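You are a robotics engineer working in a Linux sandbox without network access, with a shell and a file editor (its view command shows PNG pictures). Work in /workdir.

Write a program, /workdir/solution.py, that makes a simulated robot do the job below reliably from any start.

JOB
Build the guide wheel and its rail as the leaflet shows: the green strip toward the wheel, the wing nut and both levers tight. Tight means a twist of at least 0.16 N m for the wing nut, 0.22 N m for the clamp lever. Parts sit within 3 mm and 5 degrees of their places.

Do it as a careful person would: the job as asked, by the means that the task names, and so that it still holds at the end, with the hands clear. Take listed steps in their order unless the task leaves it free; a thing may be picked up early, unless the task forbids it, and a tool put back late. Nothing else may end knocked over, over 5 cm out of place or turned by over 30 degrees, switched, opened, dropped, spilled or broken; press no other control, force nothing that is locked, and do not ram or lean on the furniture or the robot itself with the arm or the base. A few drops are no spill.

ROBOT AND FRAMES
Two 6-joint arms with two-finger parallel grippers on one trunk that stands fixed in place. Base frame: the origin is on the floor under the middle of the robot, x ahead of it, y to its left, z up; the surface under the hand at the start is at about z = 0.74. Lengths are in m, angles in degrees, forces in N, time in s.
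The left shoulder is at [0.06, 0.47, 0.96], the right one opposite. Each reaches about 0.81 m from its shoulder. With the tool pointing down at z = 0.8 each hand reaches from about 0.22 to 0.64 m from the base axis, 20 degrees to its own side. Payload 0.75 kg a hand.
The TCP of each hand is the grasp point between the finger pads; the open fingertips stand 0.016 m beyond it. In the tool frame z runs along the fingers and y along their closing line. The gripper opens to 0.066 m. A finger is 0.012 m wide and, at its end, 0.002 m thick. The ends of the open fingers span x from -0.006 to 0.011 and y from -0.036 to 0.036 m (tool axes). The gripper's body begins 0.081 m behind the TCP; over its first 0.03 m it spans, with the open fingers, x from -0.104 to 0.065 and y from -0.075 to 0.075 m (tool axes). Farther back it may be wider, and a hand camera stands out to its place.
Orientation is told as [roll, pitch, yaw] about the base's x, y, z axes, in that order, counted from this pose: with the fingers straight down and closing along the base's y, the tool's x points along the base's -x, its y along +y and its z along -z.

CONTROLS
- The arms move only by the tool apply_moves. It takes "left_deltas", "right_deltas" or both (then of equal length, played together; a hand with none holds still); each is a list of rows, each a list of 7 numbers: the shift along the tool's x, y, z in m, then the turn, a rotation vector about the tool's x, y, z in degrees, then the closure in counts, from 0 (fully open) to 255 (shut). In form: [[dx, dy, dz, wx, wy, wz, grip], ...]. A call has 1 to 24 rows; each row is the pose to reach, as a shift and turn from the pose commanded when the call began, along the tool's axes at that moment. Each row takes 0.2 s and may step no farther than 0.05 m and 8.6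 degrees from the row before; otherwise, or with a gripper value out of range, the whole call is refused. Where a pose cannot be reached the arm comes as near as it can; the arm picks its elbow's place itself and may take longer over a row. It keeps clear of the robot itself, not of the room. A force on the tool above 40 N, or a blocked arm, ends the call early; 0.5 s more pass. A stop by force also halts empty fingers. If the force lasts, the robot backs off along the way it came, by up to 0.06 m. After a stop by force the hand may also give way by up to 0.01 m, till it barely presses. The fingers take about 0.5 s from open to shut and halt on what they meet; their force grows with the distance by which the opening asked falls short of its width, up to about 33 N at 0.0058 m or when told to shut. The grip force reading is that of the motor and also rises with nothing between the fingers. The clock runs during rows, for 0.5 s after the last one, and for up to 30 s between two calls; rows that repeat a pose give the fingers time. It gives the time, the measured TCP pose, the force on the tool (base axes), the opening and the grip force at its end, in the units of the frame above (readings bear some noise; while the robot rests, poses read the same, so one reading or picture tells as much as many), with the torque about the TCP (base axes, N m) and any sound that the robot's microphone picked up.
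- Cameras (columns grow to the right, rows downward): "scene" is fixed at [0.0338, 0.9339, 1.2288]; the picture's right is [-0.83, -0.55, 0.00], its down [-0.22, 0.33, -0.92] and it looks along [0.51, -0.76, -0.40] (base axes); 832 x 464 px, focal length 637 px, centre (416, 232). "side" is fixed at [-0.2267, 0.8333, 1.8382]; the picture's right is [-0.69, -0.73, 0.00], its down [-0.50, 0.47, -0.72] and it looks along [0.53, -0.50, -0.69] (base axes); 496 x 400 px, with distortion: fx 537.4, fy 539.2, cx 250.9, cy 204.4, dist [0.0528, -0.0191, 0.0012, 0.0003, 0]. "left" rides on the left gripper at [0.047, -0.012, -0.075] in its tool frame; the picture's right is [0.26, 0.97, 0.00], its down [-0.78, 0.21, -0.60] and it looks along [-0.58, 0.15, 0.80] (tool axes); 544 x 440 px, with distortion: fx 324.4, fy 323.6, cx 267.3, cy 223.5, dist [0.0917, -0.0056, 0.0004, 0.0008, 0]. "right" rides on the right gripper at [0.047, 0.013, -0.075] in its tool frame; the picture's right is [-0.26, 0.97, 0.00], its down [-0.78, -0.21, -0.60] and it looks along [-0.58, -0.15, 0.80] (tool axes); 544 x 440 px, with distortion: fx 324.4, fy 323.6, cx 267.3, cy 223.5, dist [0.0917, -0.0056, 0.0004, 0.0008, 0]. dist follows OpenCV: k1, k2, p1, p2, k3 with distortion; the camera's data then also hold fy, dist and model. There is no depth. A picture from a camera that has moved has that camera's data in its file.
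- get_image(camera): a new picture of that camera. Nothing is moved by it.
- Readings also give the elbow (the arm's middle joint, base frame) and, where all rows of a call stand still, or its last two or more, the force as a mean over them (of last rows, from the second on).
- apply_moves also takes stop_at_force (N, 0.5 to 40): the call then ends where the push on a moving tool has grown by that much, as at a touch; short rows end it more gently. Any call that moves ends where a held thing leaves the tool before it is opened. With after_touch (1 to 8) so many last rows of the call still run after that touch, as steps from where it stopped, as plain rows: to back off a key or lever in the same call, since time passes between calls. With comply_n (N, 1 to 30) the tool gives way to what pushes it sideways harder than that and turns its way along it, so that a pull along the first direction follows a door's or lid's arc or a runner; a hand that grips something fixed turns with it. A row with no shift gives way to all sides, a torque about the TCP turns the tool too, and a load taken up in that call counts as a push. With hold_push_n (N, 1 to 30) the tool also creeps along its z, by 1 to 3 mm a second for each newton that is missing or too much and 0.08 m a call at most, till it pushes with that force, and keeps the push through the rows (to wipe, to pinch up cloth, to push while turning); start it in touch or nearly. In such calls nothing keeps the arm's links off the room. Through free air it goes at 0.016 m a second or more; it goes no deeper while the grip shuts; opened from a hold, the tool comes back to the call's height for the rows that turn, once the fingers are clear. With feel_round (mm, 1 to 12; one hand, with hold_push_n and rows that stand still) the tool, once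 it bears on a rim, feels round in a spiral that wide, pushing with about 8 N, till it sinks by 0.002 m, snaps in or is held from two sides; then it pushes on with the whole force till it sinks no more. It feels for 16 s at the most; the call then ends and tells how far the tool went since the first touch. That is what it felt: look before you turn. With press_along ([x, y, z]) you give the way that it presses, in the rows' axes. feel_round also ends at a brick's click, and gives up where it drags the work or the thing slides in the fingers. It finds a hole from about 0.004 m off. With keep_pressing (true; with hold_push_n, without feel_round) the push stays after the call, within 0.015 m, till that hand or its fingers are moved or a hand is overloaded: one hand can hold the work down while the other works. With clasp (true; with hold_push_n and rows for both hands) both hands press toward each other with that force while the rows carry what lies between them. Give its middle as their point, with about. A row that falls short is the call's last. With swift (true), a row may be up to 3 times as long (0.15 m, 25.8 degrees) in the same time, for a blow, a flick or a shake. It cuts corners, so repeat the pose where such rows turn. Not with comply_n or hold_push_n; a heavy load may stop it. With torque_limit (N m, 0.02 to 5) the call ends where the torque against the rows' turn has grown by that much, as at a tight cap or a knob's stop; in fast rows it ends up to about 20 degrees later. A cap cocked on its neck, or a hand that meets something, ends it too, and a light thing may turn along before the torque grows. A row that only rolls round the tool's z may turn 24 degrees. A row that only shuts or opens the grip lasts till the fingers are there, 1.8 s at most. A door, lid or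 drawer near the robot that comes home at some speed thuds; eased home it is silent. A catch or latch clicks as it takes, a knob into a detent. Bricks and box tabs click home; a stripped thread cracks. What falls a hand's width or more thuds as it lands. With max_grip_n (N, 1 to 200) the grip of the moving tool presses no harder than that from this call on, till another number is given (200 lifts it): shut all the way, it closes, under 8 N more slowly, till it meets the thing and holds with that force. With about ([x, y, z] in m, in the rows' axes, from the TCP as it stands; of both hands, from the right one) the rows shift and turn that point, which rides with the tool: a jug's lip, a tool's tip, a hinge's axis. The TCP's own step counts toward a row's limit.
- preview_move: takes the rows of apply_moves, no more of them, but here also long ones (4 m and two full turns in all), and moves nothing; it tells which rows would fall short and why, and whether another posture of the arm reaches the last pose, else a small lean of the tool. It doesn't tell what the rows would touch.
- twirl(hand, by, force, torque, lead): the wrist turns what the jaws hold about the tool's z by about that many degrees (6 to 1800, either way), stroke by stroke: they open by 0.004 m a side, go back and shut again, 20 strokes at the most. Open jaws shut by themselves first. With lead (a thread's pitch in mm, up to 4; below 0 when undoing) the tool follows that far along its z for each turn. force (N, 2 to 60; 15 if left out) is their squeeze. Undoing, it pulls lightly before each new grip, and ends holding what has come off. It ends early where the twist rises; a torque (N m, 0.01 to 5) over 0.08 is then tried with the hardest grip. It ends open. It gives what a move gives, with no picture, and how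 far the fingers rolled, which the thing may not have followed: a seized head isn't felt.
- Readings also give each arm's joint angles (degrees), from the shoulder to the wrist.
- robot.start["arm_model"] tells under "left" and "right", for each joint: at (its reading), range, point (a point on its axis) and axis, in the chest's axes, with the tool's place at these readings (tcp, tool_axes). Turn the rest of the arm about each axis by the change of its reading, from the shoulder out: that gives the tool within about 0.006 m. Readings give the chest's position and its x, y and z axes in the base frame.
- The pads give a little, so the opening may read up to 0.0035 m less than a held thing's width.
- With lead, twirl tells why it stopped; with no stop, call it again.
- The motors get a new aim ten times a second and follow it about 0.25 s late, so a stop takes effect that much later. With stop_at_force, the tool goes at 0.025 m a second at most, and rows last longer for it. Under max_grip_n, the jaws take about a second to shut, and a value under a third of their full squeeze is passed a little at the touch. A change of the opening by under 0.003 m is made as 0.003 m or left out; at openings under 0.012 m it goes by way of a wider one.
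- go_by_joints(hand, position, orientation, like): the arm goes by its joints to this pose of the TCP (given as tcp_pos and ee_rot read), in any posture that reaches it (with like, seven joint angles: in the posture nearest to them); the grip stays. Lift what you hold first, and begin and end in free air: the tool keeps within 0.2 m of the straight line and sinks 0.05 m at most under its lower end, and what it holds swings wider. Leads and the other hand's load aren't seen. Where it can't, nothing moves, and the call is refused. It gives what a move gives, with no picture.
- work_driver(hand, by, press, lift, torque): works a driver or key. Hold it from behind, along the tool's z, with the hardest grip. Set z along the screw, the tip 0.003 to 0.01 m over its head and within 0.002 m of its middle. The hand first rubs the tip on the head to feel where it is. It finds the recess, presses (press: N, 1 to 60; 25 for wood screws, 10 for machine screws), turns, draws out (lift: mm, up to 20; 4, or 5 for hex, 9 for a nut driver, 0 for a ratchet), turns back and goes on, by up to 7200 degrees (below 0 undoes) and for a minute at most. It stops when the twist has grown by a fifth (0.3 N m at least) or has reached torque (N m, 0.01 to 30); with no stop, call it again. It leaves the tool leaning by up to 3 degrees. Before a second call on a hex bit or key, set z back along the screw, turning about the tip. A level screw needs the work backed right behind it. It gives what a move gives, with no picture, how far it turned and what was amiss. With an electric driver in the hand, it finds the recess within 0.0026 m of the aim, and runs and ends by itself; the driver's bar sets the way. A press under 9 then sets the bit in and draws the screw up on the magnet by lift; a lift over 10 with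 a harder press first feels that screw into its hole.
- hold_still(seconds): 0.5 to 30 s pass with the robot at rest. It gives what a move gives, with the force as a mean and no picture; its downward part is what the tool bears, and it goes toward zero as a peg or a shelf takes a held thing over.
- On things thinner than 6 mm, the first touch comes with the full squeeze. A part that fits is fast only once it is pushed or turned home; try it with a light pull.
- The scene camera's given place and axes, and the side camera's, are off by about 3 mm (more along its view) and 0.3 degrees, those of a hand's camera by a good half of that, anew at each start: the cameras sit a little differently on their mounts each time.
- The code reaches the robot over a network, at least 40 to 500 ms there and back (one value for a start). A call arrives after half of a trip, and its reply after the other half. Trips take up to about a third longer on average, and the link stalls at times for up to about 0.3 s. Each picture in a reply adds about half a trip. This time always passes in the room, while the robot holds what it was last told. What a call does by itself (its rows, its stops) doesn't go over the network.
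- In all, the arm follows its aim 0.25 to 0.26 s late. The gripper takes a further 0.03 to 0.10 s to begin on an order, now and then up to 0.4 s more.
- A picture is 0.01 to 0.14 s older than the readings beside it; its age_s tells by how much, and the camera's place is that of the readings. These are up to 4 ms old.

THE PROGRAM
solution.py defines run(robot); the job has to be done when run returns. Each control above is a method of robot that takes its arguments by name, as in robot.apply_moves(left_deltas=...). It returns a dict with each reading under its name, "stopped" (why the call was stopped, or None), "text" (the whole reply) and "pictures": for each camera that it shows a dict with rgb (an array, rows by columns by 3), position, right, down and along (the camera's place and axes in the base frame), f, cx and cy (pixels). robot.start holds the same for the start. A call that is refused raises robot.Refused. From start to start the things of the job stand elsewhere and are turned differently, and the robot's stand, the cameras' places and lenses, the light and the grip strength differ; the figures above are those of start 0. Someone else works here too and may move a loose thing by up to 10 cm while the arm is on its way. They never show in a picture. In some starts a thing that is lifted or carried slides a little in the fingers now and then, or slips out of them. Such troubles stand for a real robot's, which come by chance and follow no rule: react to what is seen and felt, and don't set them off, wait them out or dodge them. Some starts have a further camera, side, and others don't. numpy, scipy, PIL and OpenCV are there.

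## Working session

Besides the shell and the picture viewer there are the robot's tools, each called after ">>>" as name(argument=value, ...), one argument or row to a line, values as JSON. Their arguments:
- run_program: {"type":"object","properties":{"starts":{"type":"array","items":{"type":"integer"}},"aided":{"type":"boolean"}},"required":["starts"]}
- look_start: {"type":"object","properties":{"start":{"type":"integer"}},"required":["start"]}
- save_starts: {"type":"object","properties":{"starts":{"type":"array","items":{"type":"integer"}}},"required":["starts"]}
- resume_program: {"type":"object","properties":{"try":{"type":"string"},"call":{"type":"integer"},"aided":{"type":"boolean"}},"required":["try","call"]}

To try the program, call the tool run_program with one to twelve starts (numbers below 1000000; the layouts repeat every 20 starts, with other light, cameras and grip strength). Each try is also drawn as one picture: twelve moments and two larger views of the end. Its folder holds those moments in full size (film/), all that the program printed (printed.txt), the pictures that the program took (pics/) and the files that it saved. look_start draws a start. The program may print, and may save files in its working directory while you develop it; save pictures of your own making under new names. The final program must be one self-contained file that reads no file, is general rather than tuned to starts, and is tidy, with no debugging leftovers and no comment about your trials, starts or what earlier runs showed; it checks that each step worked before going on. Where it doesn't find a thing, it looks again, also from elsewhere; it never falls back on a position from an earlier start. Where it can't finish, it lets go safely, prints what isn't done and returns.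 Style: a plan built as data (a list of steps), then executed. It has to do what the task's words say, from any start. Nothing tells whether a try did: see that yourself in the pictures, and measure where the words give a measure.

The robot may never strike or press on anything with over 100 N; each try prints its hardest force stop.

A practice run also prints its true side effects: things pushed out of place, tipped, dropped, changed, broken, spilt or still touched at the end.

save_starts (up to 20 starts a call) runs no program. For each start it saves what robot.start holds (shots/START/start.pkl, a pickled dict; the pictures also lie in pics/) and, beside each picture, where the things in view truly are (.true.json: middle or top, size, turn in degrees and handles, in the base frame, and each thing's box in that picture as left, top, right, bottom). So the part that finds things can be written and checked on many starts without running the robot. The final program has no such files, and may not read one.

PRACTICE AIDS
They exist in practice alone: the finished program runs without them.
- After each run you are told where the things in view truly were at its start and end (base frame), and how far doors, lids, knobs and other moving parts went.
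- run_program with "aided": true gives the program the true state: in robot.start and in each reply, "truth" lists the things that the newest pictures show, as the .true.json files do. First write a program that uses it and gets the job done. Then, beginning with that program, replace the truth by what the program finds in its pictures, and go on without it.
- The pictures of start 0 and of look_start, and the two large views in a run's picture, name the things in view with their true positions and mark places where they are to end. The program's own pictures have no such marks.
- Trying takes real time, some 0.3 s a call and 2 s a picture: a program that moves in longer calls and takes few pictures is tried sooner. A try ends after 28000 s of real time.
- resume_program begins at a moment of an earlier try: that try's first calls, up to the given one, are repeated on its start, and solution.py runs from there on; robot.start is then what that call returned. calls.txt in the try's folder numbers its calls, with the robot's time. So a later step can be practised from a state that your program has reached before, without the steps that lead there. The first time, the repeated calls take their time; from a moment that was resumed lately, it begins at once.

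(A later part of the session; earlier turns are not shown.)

```bash
cd /workdir; cat src/f_room.py src/g_planner.py src/h_cell.py
```

```text
from e_parts import *  # DEV


# ---------------------------------------------------------------- room for the hand

def block(x0, x1, y0, y1, z0, z1, spacing=16):
    """Points on the faces of a box that is given in mm."""
    axes = [np.linspace(a, b, int((b - a) / spacing) + 2) for a, b in ((x0, x1), (y0, y1), (z0, z1))]
    grid = np.stack(np.meshgrid(*axes), -1).reshape(-1, 3)
    return grid[((grid == grid.min(0)) | (grid == grid.max(0))).any(1)] * MM


def finger_skin():
    """Points on one finger in tool axes, y counted from its inner face."""
    depth = np.r_[0, 3, 6:50:5, 56:96:10]
    x0, x1 = np.maximum(-1 - 0.36 * depth, -28), np.minimum(8.8 + 0.22 * depth, 25)
    thickness = np.minimum(1.8 + 0.46 * depth, 42)
    return np.vstack([np.c_[x0 + (x1 - x0) * across, thickness * out, 15.9 - depth]
                      for across in (0, 0.25, 0.5, 0.75, 1) for out in (0, 1)]) * MM


FINGER_SKIN = finger_skin()
BODY = np.vstack([block(-26, 26, -72, 72, -100, -78), block(-28, 28, -38, 38, -230, -100),
                  block(-112, -28, -24, 24, -140, -92), block(26, 52, -24, 24, -100, -88)])
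CAMERA_BOX = block(-10, 10, -10, 10, -20, 0, 10)
BODY_MARGIN = 4 * MM

POSTS = {"axle": np.array([0, 0, 128]) * MM, "left": np.array([105.1, 115.1, 81]) * MM,
         "right": np.array([105.1, -115.1, 81]) * MM}
FIXTURES = [*PLATE, Prism(circle(15, 12), 10, 24), Prism(circle(6, 12), 24, 109), Prism(circle(4.1, 12), 109, 128),
            *[Prism(circle(4.1, 12), 10, 81, at=pose(POSTS[side] * [1, 1, 0])) for side in HANDS]]
LEAFLET = [Prism([[-12, 0], [200, 0], [150, 280], [115, 280]], -240, 240, at=pose(R=rx(np.pi / 2)))]
STAND = [Prism(rectangle(-300, 205, -700, 700), 0, 835)]
BENCH_TOP = np.array([[-0.19, -0.68], [0.5, 0.68]])


class Thing:
    """A part, where it was last seen, and whether it has been fitted."""

    def __init__(self, kind, T):
        self.kind, self.pose, self.fitted = kind, T, False
        self.shape = SHAPES[kind]
        self.skin = np.vstack([prism.skin(6 * MM) for prism in self.shape])

    @property
    def middle(self):
        return put(self.pose, (self.skin.min(0) + self.skin.max(0)) / 2)


def hand_skin(arm, opening):
    """Points on a hand in tool axes, and the room that each should be given."""
    finger = FINGER_SKIN + [0, opening / 2, 0]
    points = np.vstack([finger, finger * [1, -1, 1], BODY, put(arm.mount, CAMERA_BOX)])
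    return points, BODY_MARGIN * (np.arange(len(points)) >= 2 * len(finger))


def gap(points, solids, margins=0.0, enough=0.03):
    """The least distance of points from solids, as far as it is under enough."""
    margins = np.broadcast_to(margins, len(points))
    low, high, least = points.min(0), points.max(0), enough
    for shape, T in solids:
        for prism in shape:
            centre, half = put(T, prism.centre), np.abs(T[:3, :3]) @ prism.half + max(least, 0) + BODY_MARGIN
            if (centre - half < high).all() and (centre + half > low).all():
                near = (np.abs(points - centre) < half).all(1)
                if near.any():
                    least = min(least, (prism.distance(put(inv(T), points[near])) - margins[near]).min())
    return least


class Room:
    """What stands on and round the bench."""

    def __init__(self, plate, leaflet):
        self.plate, self.leaflet, self.things = plate, leaflet, []

    def parts(self, *left_out):
        return [(thing.shape, thing.pose) for thing in self.things if thing not in left_out]

    def solids(self, *left_out):
        return [(FIXTURES, self.plate), (LEAFLET, self.leaflet), (STAND, np.eye(4)), *self.parts(*left_out)]

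    def over(self, post, height):
        """The point on a post's axis at a height above the bench."""
        return put(self.plate, [*POSTS[post][:2], height])

    def on_bench(self, points, inset=0.0):
        local = put(inv(self.plate), points)[..., :2]
        return ((local > BENCH_TOP[0] + inset) & (local < BENCH_TOP[1] - inset)).all()

    def clearance(self, skin, tool, solids, enough=0.01):
        """A hand's distance from the solids and the bench."""
        points = put(tool, skin[0])
        return gap(points, solids, skin[1], min((points[:, 2] - skin[1]).min() - self.plate[2, 3], enough))
from f_room import *  # DEV
from collections import namedtuple  # DEV


# ---------------------------------------------------------------- choosing grasps

PAD = np.array([3, 0, 6]) * MM
Grasp = namedtuple("Grasp", "hold width opening cost family")
Place = namedtuple("Place", "kind post seat")
Move = namedtuple("Move", "arm grasp goal")


def pinch(height, azimuth, lean, aside=0):
    """The tool's pose in a part's frame, with the middle of the pads at a height (mm) on its axis or beside it."""
    R = leaning(azimuth * DEG, lean * DEG)
    return pose(UP * height * MM + R @ ([0, aside * MM, 0] - PAD), R)


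def grasps(width, heights, leans, best, azimuths=None, aside=(0,), play=(26, 12), frame=np.eye(4), toll=0,
           lenience=15, fits=True):
    """Pinches of a part, the first heights and plays being the better; those that fit it alike share a family."""
    return [Grasp(frame @ pinch(height, azimuth, lean, offset), width * MM, min((width + room) * MM, JAW),
                  toll + 0.6 * i + 1.2 * j + ((lean - best) / lenience) ** 2,
                  fits and (height, lean, offset, azimuths and azimuth))
            for i, height in enumerate(heights) for j, room in enumerate(play) for lean in leans
            for offset in aside for azimuth in azimuths or range(0, 360, 10)]


LEANS = range(15, 56, 5)
ENDWAYS = (-20, -10, 0, 10, 20, 160, 170, 180, 190, 200)
SIDEWAYS = rx(-np.pi / 2)
GRASPS = {
    "bush": grasps(31.7, [14, 16], LEANS, 30),
    "disc": grasps(30, [38, 45], LEANS, 25),
    "tyre": grasps(18.4, [28, 33, 38], LEANS, 30, aside=(-44.6, 44.6), play=[18]),
    "hub": grasps(51.8, [38], LEANS, 25, play=[14]),
    "bearing": grasps(31.4, [20], LEANS, 25),
    "spacer": grasps(23.8, [13.5], LEANS, 25),
    "nut": grasps(24, [13.5], LEANS, 20, ENDWAYS)
    + grasps(47.2, [25], range(0, 51, 10), 10, (90, 270), play=[18], toll=1, fits=False)
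    + [grasp for x in (-18, 18) for grasp in grasps(6, [23], range(0, 51, 10), 10, ENDWAYS, play=[14],
                                                    frame=pose([x * MM, 0, 0]), toll=2, fits=False)],
    "sleeve": grasps(32.7, [28, 38], LEANS, 25),
    "rail": grasps(35, [14], range(0, 51, 10), 10, (0, 180), frame=pose([0, 4.3 * MM, 0]), fits=False),
    "lever": grasps(31.6, [10], range(45, 61, 5), 50, [-90], play=[18])
    + [grasp for side in (1, -1) for rise in (0, 4) for skew in (0, -10, 10, -20, 20) for grasp in grasps(
        30 + abs(skew) / 4, [0, -5, 5], side * np.arange(35, 146, 5), 85 * side, [-90 * side], lenience=30,
        frame=pose([0, rise * MM, 16 * MM], ry(skew * DEG)), toll=rise / 4 + abs(skew) / 12, fits=False)]
    + grasps(43, [0, 5], range(0, 56, 5), 10, ENDWAYS, frame=pose([0, 0, 21.5 * MM], SIDEWAYS), toll=0.5, fits=False)
    + grasps(9, [5, 9], range(0, 56, 5), 10, ENDWAYS, frame=pose([0.032, 0, 0.0385], SIDEWAYS), toll=1.5, fits=False),
}
WEIGHTS = {"disc": 5.0, "tyre": 2.0, "hub": 1.0, "sleeve": 1.0, "rail": 3.3}
THREADED = ("nut", "lever")
HOVER = 22 * MM
DETOUR = 2.5


def backed(T, distance):
    return T @ pose([0, 0, -distance])


def approach(tool):
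    """The poses by which the open hand comes to a grasp; it looks from the first."""
    return [backed(raised(tool, 14 * MM), 60 * MM), raised(tool, 14 * MM), tool]


def let_go(grasp):
    """The opening that frees a part."""
    return min(grasp.opening, grasp.width + max((grasp.opening - grasp.width) / 2, 9 * MM))


def strain(q):
    """How awkward postures are: stretched out, with a straight wrist, twisted far or near a joint's end."""
    beyond = np.maximum(q - JOINT_HIGH, JOINT_LOW - q).max(-1) / DEG
    _, _, elbow, twist, bend, roll = np.moveaxis(q / DEG, -1, 0)
    cost = ((np.minimum(elbow + 55, 0) / 11) ** 2 + (np.minimum(bend - 28, 0) / 14) ** 2
            + 0.6 * (twist / 90) ** 2 + 0.3 * (roll / 120) ** 2 + (np.maximum(beyond + 8, 0) / 4) ** 2)
    return np.where(beyond < 0, cost, np.inf)


def follow(arm, poses):
    """The strain of passing through poses, for one run of poses or many side by side."""
    q = postures(arm.shoulder, np.array(poses)) - arm.errors[:6]
    smooth = (np.abs(np.diff(q, axis=0)) < 50 * DEG).all((0, -1))
    return np.where(smooth, strain(q).max(0), np.inf)


def cheapest(options, extra, bound=np.inf):
    """The least total cost and its option, of (cost, option) pairs whose extra cost is worked out on demand."""
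    best = (bound, None)
    for cost, option in sorted(options, key=lambda pair: pair[0]):
        if cost >= best[0]:
            break
        total = cost + extra(option)
        if total < best[0]:
            best = total, option
    return best


class Planner:
    """Finds an arm, a grasp and, where need be, a stop on the bench that get a part to its place."""

    def __init__(self, room, arms, thing, ahead=()):
        self.room, self.thing = room, thing
        self.solids = room.solids(thing) + list(ahead)
        self.arms, self.grasps = list(arms.values()), GRASPS[thing.kind]
        self.holds = np.array([grasp.hold for grasp in self.grasps])
        self.tolls = np.array([grasp.cost for grasp in self.grasps])
        self.far_ends = {}

    def crowding(self, arm, poses, opening, solids):
        """The cost of passing close to things with the hand; what lies under it may be closer."""
        skin, least = hand_skin(arm, opening), np.inf
        for tool in poses:
            least = min(least, self.room.clearance(skin, raised(tool, 3 * MM), solids))
            if least < 1.5 * MM:
                return np.inf
        return (max(6 * MM - least, 0) / (2 * MM)) ** 2

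    def with_strain(self, T, costs):
        """Costs by arm and grasp, with the strain of grasping the part at pose T added."""
        axes = T[2, :3] @ self.holds[:, :3, :3]
        costs = np.where((axes[:, 2] < -0.45) & (np.abs(axes[:, 1]) < 0.25), costs + 10 * axes[:, 1] ** 2, np.inf)
        for row, arm in zip(costs, self.arms):
            hopeful = np.isfinite(row)
            row[hopeful] += follow(arm, approach(T @ self.holds[hopeful]))
        return costs

    def with_crowding(self, T, costs, bound=np.inf, wanted=1):
        """Costs by arm and grasp, with crowding at pose T added, for as many of the cheapest as are wanted."""
        totals, solids = np.full(costs.shape, np.inf), [(self.thing.shape, T), *self.solids]
        for i in zip(*np.unravel_index(np.argsort(costs, axis=None)[:600], costs.shape)):
            if costs[i] >= bound or (totals <= costs[i] + 0.2).sum() >= wanted:
                break
            grasp = self.grasps[i[1]]
            poses = approach(T @ grasp.hold)[::-1]
            totals[i] = costs[i] + self.crowding(self.arms[i[0]], poses, grasp.opening, solids)
        return totals

    def choice(self, costs, goal=None):
        """The least of the costs, and the move that goes with it."""
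        i, j = np.unravel_index(costs.argmin(), costs.shape)
        return costs[i, j], Move(self.arms[i], self.grasps[j], goal) if costs[i, j] < np.inf else None

    def fitting(self, arm, place, grasp):
        """Cost and seated pose of the best way down a post."""
        goals = np.array([pose(self.room.over(place.post, place.seat), rz(a * DEG)) for a in range(0, 360, 10)])
        tools, tip = goals @ grasp.hold, POSTS[place.post][2] - place.seat
        last = raised(tools, tip - 4 * MM) if place.kind in THREADED else tools
        poses = np.array([raised(tools, tip + HOVER), raised(tools, tip), *approach(last)[::-1]])
        cost, i = cheapest(zip(follow(arm, poses), range(len(goals))),
                           lambda i: self.crowding(arm, poses[2:, i], let_go(grasp), self.solids))
        return cost, None if i is None else goals[i]

    def onward(self, T, place):
        """Costs of going from pose T straight to a place, by arm and grasp, but for the crowding at T."""
        if place not in self.far_ends:
            families = {grasp.family: grasp for grasp in self.grasps if grasp.family}
            ends = [{family: self.fitting(arm, place, grasp)[0] for family, grasp in families.items()}
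                    for arm in self.arms]
            self.far_ends[place] = np.array([[end.get(grasp.family, np.inf) for grasp in self.grasps] for end in ends])
        return self.with_strain(T, self.tolls + self.far_ends[place])

    def takings(self, wanted=1):
        """Costs of the easiest ways to take the part as it lies."""
        T = self.thing.pose
        return self.with_crowding(T, self.with_strain(T, np.tile(self.tolls, (len(self.arms), 1))), wanted=wanted)

    def spots(self):
        """Poses on the bench where the part, lying as it does, has room all round."""
        thing = self.thing
        turns = range(0, 360, 30) if thing.kind in THREADED or tilt_of(thing.pose) > 0.5 else range(0, 360, 60)
        resting = moved(thing.pose, [*-thing.middle[:2], 0])
        for x, y, turn in itertools.product((-0.125, -0.04, 0.05), np.arange(-0.48, 0.49, 0.06), turns):
            T = pose([*put(self.room.plate, [x, y, 0])[:2], 0], rz(turn * DEG)) @ resting
            points = put(T, thing.skin[::3])
            if self.room.on_bench(points) and gap(points, self.solids, enough=0.02) >= 0.02:
                yield T

    def staging(self, goals, onward=None, bound=np.inf):
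        """The best move that lays the part at one of the goals, counting the costs of going on from there."""
        takings, best, options = self.takings(40), (bound, None), []
        for T in goals:
            there, later = self.with_strain(T, takings), onward(T) if onward else np.zeros(1)
            options.append((there.min() + later.min(), len(options), T, there, later))
        for tried, (rough, _, T, there, later) in enumerate(sorted(options)):
            if rough >= best[0] - 0.1 * tried:
                break
            later = self.with_crowding(T, later, best[0] - there.min()).min() if onward else 0
            if later < best[0]:
                cost, move = self.choice(self.with_crowding(T, there, best[0] - later), T)
                best = min(best, (cost + later, move), key=lambda pair: pair[0])
        return best if best[1] else (np.inf, None)

    def next_move(self, place):
        """A move straight to the place, or else one that leaves the part better placed on the bench."""
        best = self.choice(self.with_crowding(self.thing.pose, self.onward(self.thing.pose, place)))
        if best[0] > DETOUR + 1:
            cost, move = self.staging(self.spots(), lambda T: self.onward(T, place), best[0] - DETOUR)
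            best = (cost + DETOUR, move) if move else best
        return best
from g_planner import *  # DEV


# ---------------------------------------------------------------- moving about the bench

PARK = np.array([0.3, 0.45, 1.0])
PASSING = 20 * MM
SWEEP = np.array([0.7, 0.7, 0.5, 0.2, 0.25, 0.1])
SHOULDER = np.eye(6)[1]
LIFTS = sorted(itertools.product(np.array([0, 7, 15, 28]) * DEG, repeat=2), key=sum)


def bearing(arm, point):
    return np.arctan2(*(point - arm.shoulder)[1::-1])


class Cell:
    """The robot at its bench: it moves the arms clear of things, and looks."""

    def __init__(self, robot):
        self.rig = Rig(robot)
        self.arms = self.rig.arms
        scene = Shot(robot.start["pictures"]["scene"])
        plate = plate_guess(scene)[1]
        self.room = Room(plate, leaflet_guess(scene, plate)[1])
        self.calibration = Calibration(self.arms, plate)

    def look(self, arm):
        self.rig.call("hold_still", seconds=0.5)
        shot = Shot(self.rig.call("get_image", camera=arm.side)["pictures"][arm.side], arm.camera_at(arm.q)[0])
        shot.hide_fingers(arm.tool, arm.opening)
        return shot

    def leeway(self, arm, corners):
        """By how much the hand and its load clear things, beyond what is asked, on a way through joint readings."""
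        points, margins = hand_skin(arm, arm.opening)
        if arm.thing:
            carried_points = put(arm.held, arm.thing.skin)
            points, margins = np.vstack([points, carried_points]), np.r_[margins, 0 * carried_points[:, 0]]
        tools = np.array([arm.tool_at(q) for a, b in itertools.pairwise(corners)
                          for q in np.linspace(a, b, int(np.linalg.norm(SWEEP * (b - a)) / 0.02) + 2)])
        solids = self.room.solids(arm.thing)
        gaps = np.array([self.room.clearance((points, margins), T, solids, PASSING) for T in tools])
        gone = np.r_[0, np.cumsum(np.linalg.norm(np.diff(tools[:, :3, 3], axis=0), axis=1))]
        asked = np.minimum(PASSING, np.minimum(gaps[0] + 0.2 * gone, gaps[-1] + 0.2 * (gone[-1] - gone)))
        return (gaps - asked).min() + 2 * MM

    def travel(self, arm, goal):
        """Goes to a tool pose by the joints, with the shoulder raised on the way as far as it takes."""
        q = arm.joints_for(goal)
        ways = [[arm.aim, arm.aim - first * SHOULDER, q - last * SHOULDER, q] for first, last in LIFTS]
        shortfall, way = cheapest([(0, way) for way in ways], lambda way: max(-self.leeway(arm, way), 0), 0.8 * PASSING)
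        if way is None:
            raise Trouble(f"the {arm.side} arm has no free way")
        for a, b in itertools.pairwise(way):
            for q in np.linspace(a, b, int(np.ceil(np.abs(b - a).max() / (75 * DEG))) + 1)[1:]:
                arm.go(q)

    def park(self, arm):
        place = pose(PARK * [1, arm.sign, 1], TOOL_DOWN)
        if np.abs(twist_to(arm.tool, place)[3:]).max() > 0.05:
            self.travel(arm, place)

    def call_up(self, arm, goal):
        """Sends one arm to a tool pose, with the other one out of its way."""
        for other in self.arms.values():
            if other is not arm:
                self.park(other)
        self.travel(arm, goal)
```

```bash
cd /workdir; cat src/j_handling.py src/k_rail.py dev/xr.py dev/pt.py dev/xp.py dev/xq.py dev/pics.py; cat solution.py
```

```text
from h_cell import *  # DEV


# ---------------------------------------------------------------- taking, laying and threading parts

STRIDE = 6 * MM
HELD_UP = 3 * MM
SPIRAL = np.array([[np.cos(a), np.sin(a), 0] for a in np.arange(40) * np.pi / 4]) * np.linspace(1, 5, 40)[:, None] * MM


class Handler(Cell):
    """Takes parts up, lays them down and threads them on posts."""

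    def sight(self, arm, thing, guess, doubt, search):
        shot = self.look(arm)
        return Fit(shot, thing.shape, guess, doubt, search, [(FIXTURES, self.room.plate), *self.room.parts(thing)])

    def check_lying(self, arm, thing):
        """Makes sure of a loose part's pose from close by."""
        fit = self.sight(arm, thing, thing.pose, spread([0.3, 0.3, 5] if thing.kind != "lever" else 4, [4, 4, 1.5]), 10)
        if fit.score < 0.3:
            raise Trouble(f"the {thing.kind} is not where it was")
        thing.pose = fit.pose

    def check_hold(self, arm):
        """Makes sure of how a part sits in the fingers."""
        axes = np.kron(np.eye(2), arm.tool[:3, :3])
        fit = self.sight(arm, arm.thing, arm.tool @ arm.held, axes @ spread([1, 2, 1], [1.5, 0.7, 1.5]) @ axes.T, 6)
        arm.held = inv(arm.tool) @ fit.pose

    def come_to(self, arm, thing, grasp):
        """Sets the open fingers round a part."""
        self.check_lying(arm, thing)
        arm.jaws(grasp.opening)
        arm.creep(approach(thing.pose @ grasp.hold)[1], PAD, 15 * MM)
        self.check_lying(arm, thing)
        tool = thing.pose @ grasp.hold
        arm.creep(raised(tool, 7 * MM), PAD)
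        arm.slide(tool, 4 * MM)
        if np.linalg.norm(put(tool, PAD) - put(arm.tool, PAD)) > 4.5 * MM:
            raise Trouble(f"the fingers do not get round the {thing.kind}")

    def shut(self, arm, thing, grasp):
        arm.jaws(0)
        if not -4.5 * MM < arm.opening - grasp.width < 3.5 * MM:
            raise Trouble(f"the fingers do not hold the {thing.kind} as they should")
        arm.thing, arm.held = thing, inv(arm.tool) @ thing.pose
        arm.held[1, 3] -= put(arm.held @ grasp.hold, PAD)[1]

    def take(self, thing, move):
        arm, grasp = move.arm, move.grasp
        self.call_up(arm, approach(thing.pose @ grasp.hold)[0])
        self.come_to(arm, thing, grasp)
        self.shut(arm, thing, grasp)
        arm.load = WEIGHTS.get(thing.kind, 0)
        arm.slide(raised(arm.tool, 30 * MM), 8 * MM)
        self.check_hold(arm)

    def release(self, arm, grasp):
        """Eases off, lets go and backs away."""
        arm.load, tool = 0, arm.tool
        arm.slide(tool)
        arm.thing.pose, arm.thing = tool @ arm.held, None
        arm.jaws(let_go(grasp))
        for T in approach(tool)[1::-1]:
            arm.slide(T, 10 * MM)
        arm.jaws(JAW)

    def lay(self, move):
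        arm, thing = move.arm, move.arm.thing
        tool = move.goal @ move.grasp.hold
        self.travel(arm, raised(tool, 30 * MM))
        self.check_hold(arm)
        lowest = min(put(tool @ arm.held, thing.skin)[:, 2].min(), put(tool, FINGER_SKIN)[:, 2].min() - 2 * MM)
        tool = raised(tool, self.room.plate[2, 3] - lowest)
        arm.creep(raised(tool, 8 * MM), PAD, 8 * MM)
        arm.slide(raised(tool, -1 * MM), 3 * MM)
        self.release(arm, move.grasp)
        thing.pose = moved(move.goal, (thing.middle - put(move.goal @ inv(thing.pose), thing.middle)) * [1, 1, 0])
        self.check_lying(arm, thing)

    def lower(self, seated, points, height, end):
        """Lowers a held part from a height over its seated pose, and feels round wherever it is held up.

        points tells for each hand the point of the part whose height counts. Returns the heights reached.
        """
        aside = {arm: np.zeros(3) for arm in points}

        def offset(arm):
            return put(arm.tool @ arm.held, points[arm]) - put(seated, points[arm])

        def held_up(arm):
            return offset(arm)[2] > max(height, 0) + HELD_UP

        def aim(arm, more=0):
            return moved(seated, aside[arm] + more + UP * height) @ inv(arm.held)

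        while height > end:
            height = max(height - STRIDE, end)
            self.rig.play({arm: [aim(arm, UP * STRIDE / 2), aim(arm)] for arm in points})
            for turns in np.split(SPIRAL, 10):
                stuck = [arm for arm in points if held_up(arm)]
                if stuck:
                    self.rig.play({arm: [aim(arm, more) for more in turns] for arm in stuck})
            if any(map(held_up, points)):
                break
        return [offset(arm)[2] for arm in points]

    def hover(self, arms, seated, height):
        """Brings a held part truly over its posts, from higher up."""
        for above in (14 * MM, 8 * MM, 3 * MM):
            goals = {arm: raised(seated, height + above) @ inv(arm.held) for arm in arms}
            self.rig.play({arm: arm.line(goal, count=2) for arm, goal in goals.items()})
            for arm, goal in goals.items():
                arm.allow_for(goal, put(arm.held, arms[arm]))

    def offer(self, arm, place, grasp):
        """Carries a part over its post; returns its seated pose and the height of the post's tip over that."""
        cost, seated = Planner(self.room, self.arms, arm.thing).fitting(arm, place, grasp)
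        tip = POSTS[place.post][2] - place.seat
        self.travel(arm, raised(seated, tip + HOVER) @ grasp.hold)
        self.check_hold(arm)
        self.hover({arm: np.zeros(3)}, seated, tip)
        return seated, tip

    def thread(self, arm, place, grasp):
        thing = arm.thing
        seated, tip = self.offer(arm, place, grasp)
        reached = self.lower(seated, {arm: np.zeros(3)}, tip + 3 * MM, -3 * MM)[0]
        if reached > HELD_UP:
            raise Trouble(f"the {thing.kind} does not go down its post")
        self.release(arm, grasp)
        thing.pose, thing.fitted = seated, True
        self.sight(arm, thing, seated, spread([1, 1, 5], [1, 1, 3]), 8)
from j_handling import *  # DEV


# ---------------------------------------------------------------- the rail

RAIL_SEAT = 52 * MM
RAIL_TIP = POSTS["left"][2] - RAIL_SEAT
ACROSS = rz(np.pi / 2)


def end_grasp(arm, lean):
    """A pinch near the arm's own end of the rail, with the fingers leaning toward its middle."""
    hold = pose([arm.sign * 133 * MM, 4.3 * MM, 0]) @ pinch(13.5, 90 + 90 * arm.sign, lean)
    return Grasp(hold, 35 * MM, 56 * MM, ((lean - 25) / 15) ** 2, False)


def entry(roll):
    """The height over its seat that the rail gets down to while it is rolled."""
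    return max(RAIL_TIP - 2.5 * MM - (9.2 * np.cos(roll) - 8.2) * MM / (np.sin(roll) + 1e-9), -3 * MM)


class RailFitter(Handler):
    """Lays the rail ready in front of the wheel, and lifts it onto the studs with both hands."""

    def rail_way(self, lying, goal):
        """The rail's poses from where it lies, over the wheel, to above the studs."""
        over = [pose(put(self.room.plate, [x, 0, 0.165]), goal[:3, :3]) for x in (-0.06, 0.06)]
        corners = [raised(lying, 30 * MM), raised(lying, 0.14), *over, raised(goal, RAIL_TIP + HOVER)]
        return [T for a, b in itertools.pairwise(corners) for T in between(a, b, 12 * MM)]

    def rail_plan(self, rail, lying):
        """Cost, grasps and roll: where the studs are far off, the rail is rolled toward the robot as far as need be."""
        seated = self.room.plate @ pose([POSTS["left"][0], 0, RAIL_SEAT], ACROSS)
        planner = Planner(self.room, self.arms, rail)
        for roll in np.arange(0, 27, 1.5) * DEG:
            goal = seated @ pose(R=rx(-roll))
            way = np.array([lying, *self.rail_way(lying, goal), raised(goal, max(entry(roll), 0))])
            found = {arm: cheapest([(grasp.cost + follow(arm, way @ grasp.hold), grasp)
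                                    for grasp in (end_grasp(arm, lean) for lean in range(20, 56, 5))],
                                   lambda grasp: planner.crowding(arm, approach(lying @ grasp.hold), grasp.opening,
                                                                  planner.solids))
                     for arm in self.arms.values()}
            total = sum(cost for cost, _ in found.values())
            if total < np.inf:
                return total + roll / DEG, {arm: grasp for arm, (_, grasp) in found.items()}, roll, seated
        return np.inf, None, None, seated

    def stage_rail(self, rail):
        goals = [self.room.plate @ pose([-0.135, y, 0], ACROSS) for y in (0, -0.03, 0.03, -0.06, 0.06)]
        cost, move = Planner(self.room, self.arms, rail).staging(goals[:1])
        self.take(rail, move)
        self.lay(move)

    def lift_rail(self, rail):
        cost, grasps, roll, seated = self.rail_plan(rail, rail.pose)
        for arm, grasp in grasps.items():
            self.travel(arm, approach(rail.pose @ grasp.hold)[0])
        seen = {}
        for arm, grasp in grasps.items():
            self.come_to(arm, rail, grasp)
            seen[arm] = rail.pose
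        for arm, grasp in grasps.items():
            rail.pose = seen[arm]
            self.shut(arm, rail, grasp)
            arm.load = WEIGHTS["rail"] / 2
        self.rig.play({arm: between(arm.tool, raised(arm.tool, 30 * MM), 0, 4) for arm in grasps})
        for arm in grasps:
            self.check_hold(arm)
        goal = seated @ pose(R=rx(-roll))
        way = np.array(self.rail_way(rail.pose, goal))
        self.rig.play({arm: way @ inv(arm.held) for arm in grasps})
        for arm in grasps:
            self.check_hold(arm)
        return grasps, roll, seated

    def seat_rail(self, rail, grasps, roll, seated):
        goal = seated @ pose(R=rx(-roll))
        holes = {arm: np.array([arm.sign * HOLE, 0, 0]) for arm in grasps}
        self.hover(holes, goal, RAIL_TIP)
        reached = self.lower(goal, holes, RAIL_TIP + 3 * MM, entry(roll))
        return reached
"dev wrapper round the real classes"
from harness import *
import importlib,glob,os,json
TOP=sorted(os.path.basename(f)[:-3] for f in glob.glob('/workdir/src/?_*.py'))[-1]
M=importlib.import_module(TOP); globals().update({k:v for k,v in vars(M).items() if not k.startswith('__')})
from viz import draw,sheet,save
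from xp import Counting,truth,layout,viewpoint,VIEWS
from xq import tguess
PICS=[]; LOG=[]
def log(*a): LOG.append(' '.join(map(str,a)))
def rep(arm,tag,goal=None):
    r=arm.rig.robot.last; h=arm.side; T=arm.tool; goal=arm.tool_at(arm.aim) if goal is None else goal
    log('%-10s'%tag,h[0],'n%d t%.0f'%(arm.rig.robot.n,r['clock']),'tcp',(T[:3,3]*1e3).round(1),'err',(twist_to(goal,T)[3:]*1e3).round(1),(twist_to(goal,T)[:3]/DEG).round(1),'F',r[h+'_force'],'T',r[h+'_torque'],'w',r[h+'_grip_width'],r['stopped'] or '',*[l for l in r['text'].split('\n') if 'sound' in l or 'heard' in l])
_move=Rig.move
def move(self,arms,control,**k):
    who=sys._getframe(1); names=[]
    while who and len(names)<6: names.append(who.f_code.co_name); who=who.f_back
    tag=next((n for n in names if n not in('play','slide','send','creep','go')),'')
    try: return _move(self,arms,control,**k)
    finally:
        for a in arms:
            if control=='go_by_joints': log('go        ',a.side[0],'n%d'%self.robot.n,(a.q/DEG).round(),'like',np.round(k['like']),np.round(k['position'],3),self.robot.last['stopped'] or '')
            else:
                rep(a,tag)
                if a.thing: LOG[-1]+=' part %s'%((a.tool@a.held)[:3,3]*1e3-[0,0,740]).round(1)
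Rig.move=move
_Fit=Fit.__init__
def fit_init(self,shot,shape,guess,cov,search,others=(),start=None):
    _Fit(self,shot,shape,guess,cov,search,others,start)
    name=[k for k,v in SHAPES.items() if v is shape]
    if name and not getattr(shot,'quiet',0):
        tw=twist_to(guess,self.pose); im=draw(shot,[(shape,self.pose)],1); who=sys._getframe(2).f_code.co_name
        cv2.putText(im,'%d %s %s %.2f/%d'%(len(PICS),who,name[0],self.score,self.count),(4,16),0,.6,(255,255,0),2); PICS.append(im)
        log('   see',len(PICS)-1,who,name[0],'%.2f/%d'%(self.score,self.count),(tw[:3]/DEG).round(1),(tw[3:]*1e3).round(1),'sd',(np.sqrt(np.diag(self.covariance))[3:]*1e3).round(2),'at',(self.pose[:3,3]*1e3).round(1))
Fit.__init__=fit_init
def dump(cols=5):
    open('log.txt','w').write('\n'.join(LOG)+'\n')
    pickle.dump(PICS,open('pics.pkl','wb'))
def checkpoint(cell,name):
    rig=cell.rig; r=rig.robot; rig.call('hold_still',seconds=.5); rig.robot=None
    pickle.dump((r.n,cell),open(name+'.pkl','wb')); rig.robot=r; print('checkpoint',name,'call',r.n); log('checkpoint',name,r.n)
def restore(robot,path,cls=None):
    n,cell=pickle.load(open('/workdir/runs/'+path+'.pkl','rb')); cell.rig.robot=Counting(robot,n)
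    if cls: cell.__class__=cls
    for t in cell.room.things: t.shape=SHAPES[t.kind]
    return cell
def calibrate(cell):
    st=cell.rig.robot.start; cal=cell.calibration; o=[]
    for h,arm in cell.arms.items(): cal.check_fingers(arm,st['pictures'][h])
    for h,arm in cell.arms.items():
        for v in VIEWS:
            T=viewpoint(arm,put(cal.plate,[.05,0,0]),*v); T=raised(T,max(0,.935-T[2,3]))
            for k in range(8):
                if np.isfinite(follow(arm,[T])): break
                T=moved(T,-.02*unit((T[:3,3]-arm.shoulder)*[1,1,0]))
            else: o.append('skip'); continue
            cell.call_up(arm,T); f=cal.check_plate(arm,cell.look(arm)); o.append('%.2f/%d'%(f.score,f.count)); cell.room.plate=cal.plate
    log(*o); log(cal.plate[:3,3]*1e3,yaw_of(cal.plate)/DEG)
def cheat(cell):
    for k,ts in truth(layout()).items():
        for t in ts:
            if k in SHAPES: cell.room.things.append(Thing(k,tguess(cell.calibration,t)))
PLACES=[Place(k,p,z*MM) for k,p,z in [('bush','axle',24),('disc','axle',38),('tyre','axle',41.3),('hub','axle',57),('bearing','axle',88),('spacer','axle',104),('nut','axle',117),
 ('sleeve','left',10),('sleeve','right',10),('lever','left',68),('lever','right',68)]]
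def fetch(cell,p):
    for i in range(3):
        (c,m),t=min([(Planner(cell.room,cell.arms,t).next_move(p),t) for t in cell.room.things if t.kind==p.kind and not t.fitted],key=lambda r:r[0][0])
        log('PLAN',p,c,m and (m.arm.side,m.grasp.family,m.grasp.width,m.goal is not None and m.goal[:3,3]))
        cell.take(t,m)
        if m.goal is None: return m
        cell.lay(m)
SHOTS=[]
_look=Cell.look
def look(self,arm):
    sh=_look(self,arm); who=[sys._getframe(i).f_code.co_name for i in (1,2,3)]
    SHOTS.append(dict(n=self.rig.robot.n,who=who,side=arm.side,q=arm.q.copy(),opening=arm.opening,camera=sh.camera,tool=arm.tool,lens=(sh.focal,sh.centre,sh.lens),png=cv2.imencode('.png',sh.rgb)[1],
        thing=arm.thing and arm.thing.kind,held=None if arm.held is None else arm.held.copy(),plate=self.room.plate.copy(),things=[(t.kind,t.pose.copy(),t.fitted) for t in self.room.things]))
    return sh
Cell.look=look
def unshot(d):
    f,c,l=d['lens']; sh=Shot(dict(rgb=cv2.imdecode(d['png'],1),f=f[0],fy=f[1],cx=c[0],cy=c[1],dist=l),d['camera']); sh.hide_fingers(d['tool'],d['opening']); sh.d=d; return sh
def shots_of(run): return pickle.load(open('/workdir/runs/'+run+'/shots.pkl','rb'))
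_dump=dump
def dump():
    open('log.txt','w').write('\n'.join(LOG)+'\n'); pickle.dump([cv2.imencode('.jpg',p)[1] for p in PICS],open('pics.pkl','wb')); pickle.dump(SHOTS,open('shots.pkl','wb'))
from viz import *
from g_planner import *
from cam import start
from xp import truth
def world(i):
    st=start(i); rig=Rig(Fake(st)); sh=Shot(st['pictures']['scene']); ax=pickle.load(open('/workdir/dev/axles.pkl','rb'))[i]
    ax=np.round((ax-[.03,.04])/.05)*.05+[.03,.04]
    try: L=pickle.load(open(f'/tmp/leaf{i}.pkl','rb'))
    except OSError: L=leaflet_guess(sh,plate_guess(sh)[1])[1]; pickle.dump(L,open(f'/tmp/leaf{i}.pkl','wb'))
    room=Room(pose([*ax,BENCH]),L)
    for k,ts in truth(i).items():
        for t in ts:
            if k=='leaflet': continue
            T=pose([*t['centre'][:2],BENCH],rz(t['yaw']*DEG))
            if k=='lever' and t['centre'][2]>.755: T=T@pose([-.023,.0215,0.001])@LYING@pose(R=rz(9*DEG))
            elif k=='lever': T=T@pose([-.023,.0215,0])@LYING
            if k=='rail': T=T@pose(R=rz(np.pi))
            room.things.append(Thing(k,T))
    return rig,room
PLACES=[Place(k,p,z*MM) for k,p,z in [('bush','axle',24),('disc','axle',38),('tyre','axle',41.3),('hub','axle',57),('bearing','axle',88),('spacer','axle',104),('nut','axle',117),
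 ('sleeve','left',10),('sleeve','right',10),('lever','left',68),('lever','right',68)]]
if __name__=='__main__':
  for i in map(int,sys.argv[1:]):
    rig,room=world(i); o=[]; t0=time.time()
    for p in PLACES:
        if p==PLACES[-2]:
            r=[t for t in room.things if t.kind=='rail'][0]; r.pose=room.plate@pose([.1051,0,.052],rz(90*DEG))
        res=[(Planner(room,rig.arms,t).next_move(p),t) for t in room.things if t.kind==p.kind and not t.fitted]
        (c,m),t=min(res,key=lambda r:r[0][0]); s=p.kind[:3]+' '
        if m and m.goal is not None:
            t.pose=m.goal; s+='%.1f%s>(%.0f,%.0f) '%(c,m.arm.side[0],*put(inv(room.plate),t.middle)[:2]*100); c,m=Planner(room,rig.arms,t).next_move(p)
        o.append(s+('%.1f%s%d'%(c,m.arm.side[0],m.grasp.family[1] if m.goal is None else -1) if m else '--'))
        t.pose=pose(room.over(p.post,p.seat)); t.fitted=True
    print(i,*o,'%.0fs'%(time.time()-t0),sep='|')
"experiment helpers"
from harness import *
from d_calibration import *
import json,os
def snap(arm):
    arm.rig.call('hold_still',seconds=0.5)
    p=arm.rig.call('get_image',camera=arm.side)['pictures'][arm.side]
    sh=Shot(p,arm.camera_at(arm.q)[0]); sh.hide_fingers(arm.tool,arm.opening); sh.picture=p; sh.tool=arm.tool; sh.q=arm.q.copy(); sh.side=arm.side; sh.opening=arm.opening
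    return sh
def bearing_of(arm,p): d=p[:2]-arm.shoulder[:2]; return np.arctan2(d[1],d[0])
def viewpoint(arm,target,az,lean,roll,dist,ray=(-.36,0,.93)):
    R=leaning(bearing_of(arm,target)+az*DEG,lean*DEG)@rz(roll*DEG)
    return pose(target-R@(arm.mount[:3,3]*[1,0,1]+dist*unit(ray)),R)
def goto(arm,T):
    arm.go(arm.joints_for(T,arm.q))
def park(arm): goto(arm,pose([.3,arm.sign*.45,1.0],TOOL_DOWN))
VIEWS=[(0,10,0,.38),(55,25,0,.34),(-55,25,0,.34),(0,30,70,.33),(0,30,-70,.33),(0,40,0,.34),(30,35,-30,.3),(-30,35,30,.3)]
def calibrate(rig):
    st=rig.robot.start; cal=Calibration(rig.arms,plate_guess(Shot(st['pictures']['scene']))[1]); o=[]
    for h,arm in rig.arms.items(): cal.check_fingers(arm,st['pictures'][h])
    park(rig.arms['right'])
    for h,arm in rig.arms.items():
        for v in VIEWS:
            T=viewpoint(arm,put(cal.plate,[.05,0,0]),*v); T=raised(T,max(0,.935-T[2,3]))
            for k in range(8):
                if arm.solutions(T): break
                T=moved(T,-.02*unit((T[:3,3]-arm.shoulder)*[1,1,0]))
            else: o.append('skip'); continue
            goto(arm,T); f=cal.check_plate(arm,snap(arm)); o.append('%.2f/%d'%(f.score,f.count))
        park(arm)
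    print(*o); print(cal.plate[:3,3]*1e3,yaw_of(cal.plate)/DEG)
    return cal
class Counting:
    def __init__(s,robot,n=0): s.__dict__.update(r=robot,n=n,start=robot.start,Refused=robot.Refused,last=None)
    def __getattr__(s,name):
        def f(**k):
            s.n+=1; r=getattr(s.r,name)(**k)
            if 'left_tcp_pos' in r: s.last=r
            return r
        return f
def checkpoint(rig,name,**things):
    r=rig.robot; rig.call('hold_still',seconds=.5); rig.robot=None
    pickle.dump((r.n,rig,things),open(name+'.pkl','wb')); rig.robot=r; print('checkpoint',name,'call',r.n)
def restore(robot,path):
    n,rig,things=pickle.load(open('/workdir/runs/'+path+'.pkl','rb')); rig.robot=Counting(robot,n); return rig,things
def truth(layout):
    T={}
    for t in json.load(open(f'/workdir/shots/{layout%20}/pics/000_scene.true.json'))['things']: T.setdefault(t['name'].split()[-1],[]).append(t)
    return T
def layout(): return int(os.path.basename(os.getcwd()).split('start')[1].split('_')[0])
from xp import *
from e_parts import *
from viz import draw,sheet,save
G0=np.array([0,0,6*MM])
def rep(arm,tag,goal=None):
    r=arm.rig.robot.last; h=arm.side; T=arm.tool
    print('%-10s'%tag,'n%d t%.0f'%(arm.rig.robot.n,r['clock']),'tcp',(T[:3,3]*1e3).round(1),'' if goal is None else 'err %s %s'%((twist_to(goal,T)[3:]*1e3).round(1),(twist_to(goal,T)[:3]/DEG).round(1)),'F',r[h+'_force'],'T',r[h+'_torque'],'w',r[h+'_grip_width'],r[h+'_finger_force'],r['stopped'] or '',r.get('sound',''),r.get('sounds',''))
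def tguess(cal,t):
    plate=cal.plate; a=yaw_of(plate); g=np.round((rz(-a)@plate[:3,3]-[.03,.04,0])/.05)*.05+[.03,.04,0]; c=put(plate,np.array(t['centre'])-g); c[2]=plate[2,3]
    T=pose(c,rz(t['yaw']*DEG+a))
    if t['name'].endswith('lever'): T=T@pose([-.023,.0215,0])@LYING
    if t['name'].endswith('rail'): T=T@pose(R=rz(np.pi))
    return T
PICS=[]
def see(arm,name,T,cov,search,others=()):
    sh=snap(arm); f=Fit(sh,SHAPES[name],T,cov,search,others); PICS.append(draw(sh,[(SHAPES[name],f.pose)],1)); tw=twist_to(T,f.pose)
    print('   see',name,'%.2f/%d'%(f.score,f.count),(tw[:3]/DEG).round(1),(tw[3:]*1e3).round(1),'sd',(np.sqrt(np.diag(f.covariance))[3:]*1e3).round(2)); return f
def dump(cols=4):
    if PICS: sheet(PICS,cols,'sheet.png')
def back(T,d): return T@pose([0,0,-d])
def travel(arm,T,z=.95):
    now=arm.tool_at(arm.aim)
    if now[2,3]<z-.01:
        U=raised(now,z-now[2,3])
        arm.slide(U,40*MM)
    U=raised(T,max(0,z-T[2,3])); goto(arm,U)
    if U[2,3]>T[2,3]+1e-6: arm.slide(T,30*MM)
def pick(arm,name,T,R,point,opening=JAW,G=G0,sym=True):
    grasp=lambda T:pose(put(T,point)-R@G,R) if not sym else pose(T[:3,3]+point-R@G,R)
    travel(arm,back(grasp(T),.07))
    T=see(arm,name,T,spread([.3,.3,5] if name!='lever' else 3,[4,4,1.5]),10).pose
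    if opening<JAW: arm.jaws(opening)
    g=grasp(T); arm.slide(raised(g,.012),15*MM); arm.settle(g); arm.slide(g,4*MM); rep(arm,'at grasp',g)
    arm.jaws(0); rep(arm,'shut',g); held=inv(arm.tool)@T
    c=put(inv(arm.tool),put(g,G)); held[1,3]-=c[1]
    arm.slide(raised(g,.05),10*MM); rep(arm,'lifted',raised(g,.05))
    arm.held=held; recheck(arm,name)
def recheck(arm,name):
    arm.rig.call('hold_still',seconds=.5)
    B=np.kron(np.eye(2),arm.tool[:3,:3]); f=see(arm,name,arm.tool@arm.held,B@spread([1,2,1],[1.5,.7,1.5])@B.T,6); arm.held=inv(arm.tool)@f.pose
    print('   held',(arm.held[:3,3]*1e3).round(1),'tilt',(f.pose[:2,2]/DEG).round(1))
def placed(arm,target,az):
    "tool pose that holds the part upright at target with the tool pointing toward az"
    H=inv(arm.held); d=H[:2,1]; return pose(target,rz(az+np.pi/2-np.arctan2(d[1],d[0])))@H
def insert(arm,name,post,tip,seat,az,bias=np.zeros(3),release=True,opening=JAW):
    g=lambda z:placed(arm,post+UP*z+bias,az)
    travel(arm,g(tip+.03),.97); recheck(arm,name); pt=arm.held[:3,3]
    arm.slide(g(tip+.008),8*MM); arm.settle(g(tip),point=pt); rep(arm,'above',g(tip))
    z=tip+.008
    for z2 in [z for z in (tip-.006,tip-.016,tip-.028,tip-.05,tip-.08) if z>seat+.004]+[seat-.003]:
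        arm.slide(g(z2),4*MM); rep(arm,'z %.0f'%(z2*1e3),g(z2))
        if arm.tool[2,3]-g(z2)[2,3]>.012: break
    print('   part at',(put(arm.tool,pt)-post)*1e3)
    see(arm,name,arm.tool@arm.held,spread(2,2),6)
    if release:
        arm.load=0; arm.jaws(opening); rep(arm,'open'); arm.slide(back(raised(g(seat),.01),.05),10*MM); rep(arm,'away')
        f=see(arm,name,pose(post+UP*seat,(g(seat)@arm.held)[:3,:3]),spread(1,2),8)
def turn(arm,g,a0,a1,dz=0,step=6,**k):
    n=int(abs(a1-a0)/step)+1
    return arm.play([g(a,z) for a,z in zip(np.linspace(a0,a1,n+1)[1:],np.linspace(0,dz,n+1)[1:])],**k)
import sys,pickle,cv2,numpy as np
from viz import sheet
P=pickle.load(open('/workdir/runs/'+sys.argv[1]+'/pics.pkl','rb')); a=sys.argv[2:]
P=[p if p.ndim==3 else cv2.imdecode(p,1) for p in P]
cols=int(a[0]); sc=float(a[1]); idx=[j for x in a[2:] for j in (range(int(x.split('-')[0]),min(int(x.split('-')[1])+1,len(P))) if '-' in x else [int(x)])] or range(len(P))
sheet([cv2.resize(P[i],None,fx=sc,fy=sc,interpolation=cv2.INTER_AREA if sc<1 else cv2.INTER_CUBIC) for i in idx],cols)
import sys; sys.path.insert(0,'/workdir/dev')
from xr import *
def run(robot):
    cell=restore(robot,'018_start8/cal'); rng=np.random.default_rng(1); cell.park(cell.arms['right'])
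    MIN=np.array([.12,.15,.15,.3,.3,.3])*DEG
    def goq(a,qs,way,trim):
        a.send(a.rows([chain(a.shoulder,a.lead(q,way)+trim)[0] for q in qs])); a.aim=qs[-1].copy(); a.way=way
    E=[]
    for side in ('left','right'):
        a=cell.arms[side]
        for k in range(7):
            while 1:
                P=np.array([rng.uniform(.43,.64),rng.uniform(-.1,.15)*a.sign,rng.uniform(.92,.94)])
                T=pose(P,leaning(bearing(a,P)+rng.uniform(-60,60)*DEG,rng.uniform(20,55)*DEG))
                if follow(a,[T,raised(T,.03),raised(T,-.01)])<2.5: break
            err=lambda g:(a.tool[:3,3]-g[:3,3])*1e3
            cell.call_up(a,raised(T,.022)); o=[]
            for h in (14,8,3): a.creep(raised(T,h*MM),np.zeros(3))
            a.slide(raised(T,-3*MM),3*MM); o.append(err(raised(T,-3*MM)))
            cell.travel(a,raised(T,.022))
            qg=a.joints_for(raised(T,1.5*MM)); d=qg-a.joints_for(raised(T,6.5*MM)); way=np.sign(d); step=way*np.maximum(abs(d),MIN); trim=np.zeros(6); es=[]
            goq(a,[qg-5*step]*2,-way,trim)
            for n in (2.5,1,0):
                q=qg-n*step; goq(a,[(a.aim+q)/2,q],way,trim); es.append(err(a.tool_at(q))); trim=trim+(q-a.q)
            q=a.joints_for(raised(T,-3*MM)); goq(a,[(a.aim+q)/2,q],way,trim); o.append(err(raised(T,-3*MM)))
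            for rpt in range(2):
                T2=moved(T,[*rng.uniform(-2e-3,2e-3,2),0]); qg=a.joints_for(raised(T2,1.5*MM)); q=a.joints_for(raised(T2,-3*MM))
                goq(a,[qg-2.5*step]*2,-way,0*trim); goq(a,[qg-step,qg,(qg+q)/2,q],way,trim); o.append(err(raised(T2,-3*MM)))
            print(side[0],*[x.round(1) for x in o],'|',*[x.round(1) for x in es],(trim/DEG).round(2)); E.append(o)
    print(np.sqrt((np.array(E)**2).mean(0)))
```

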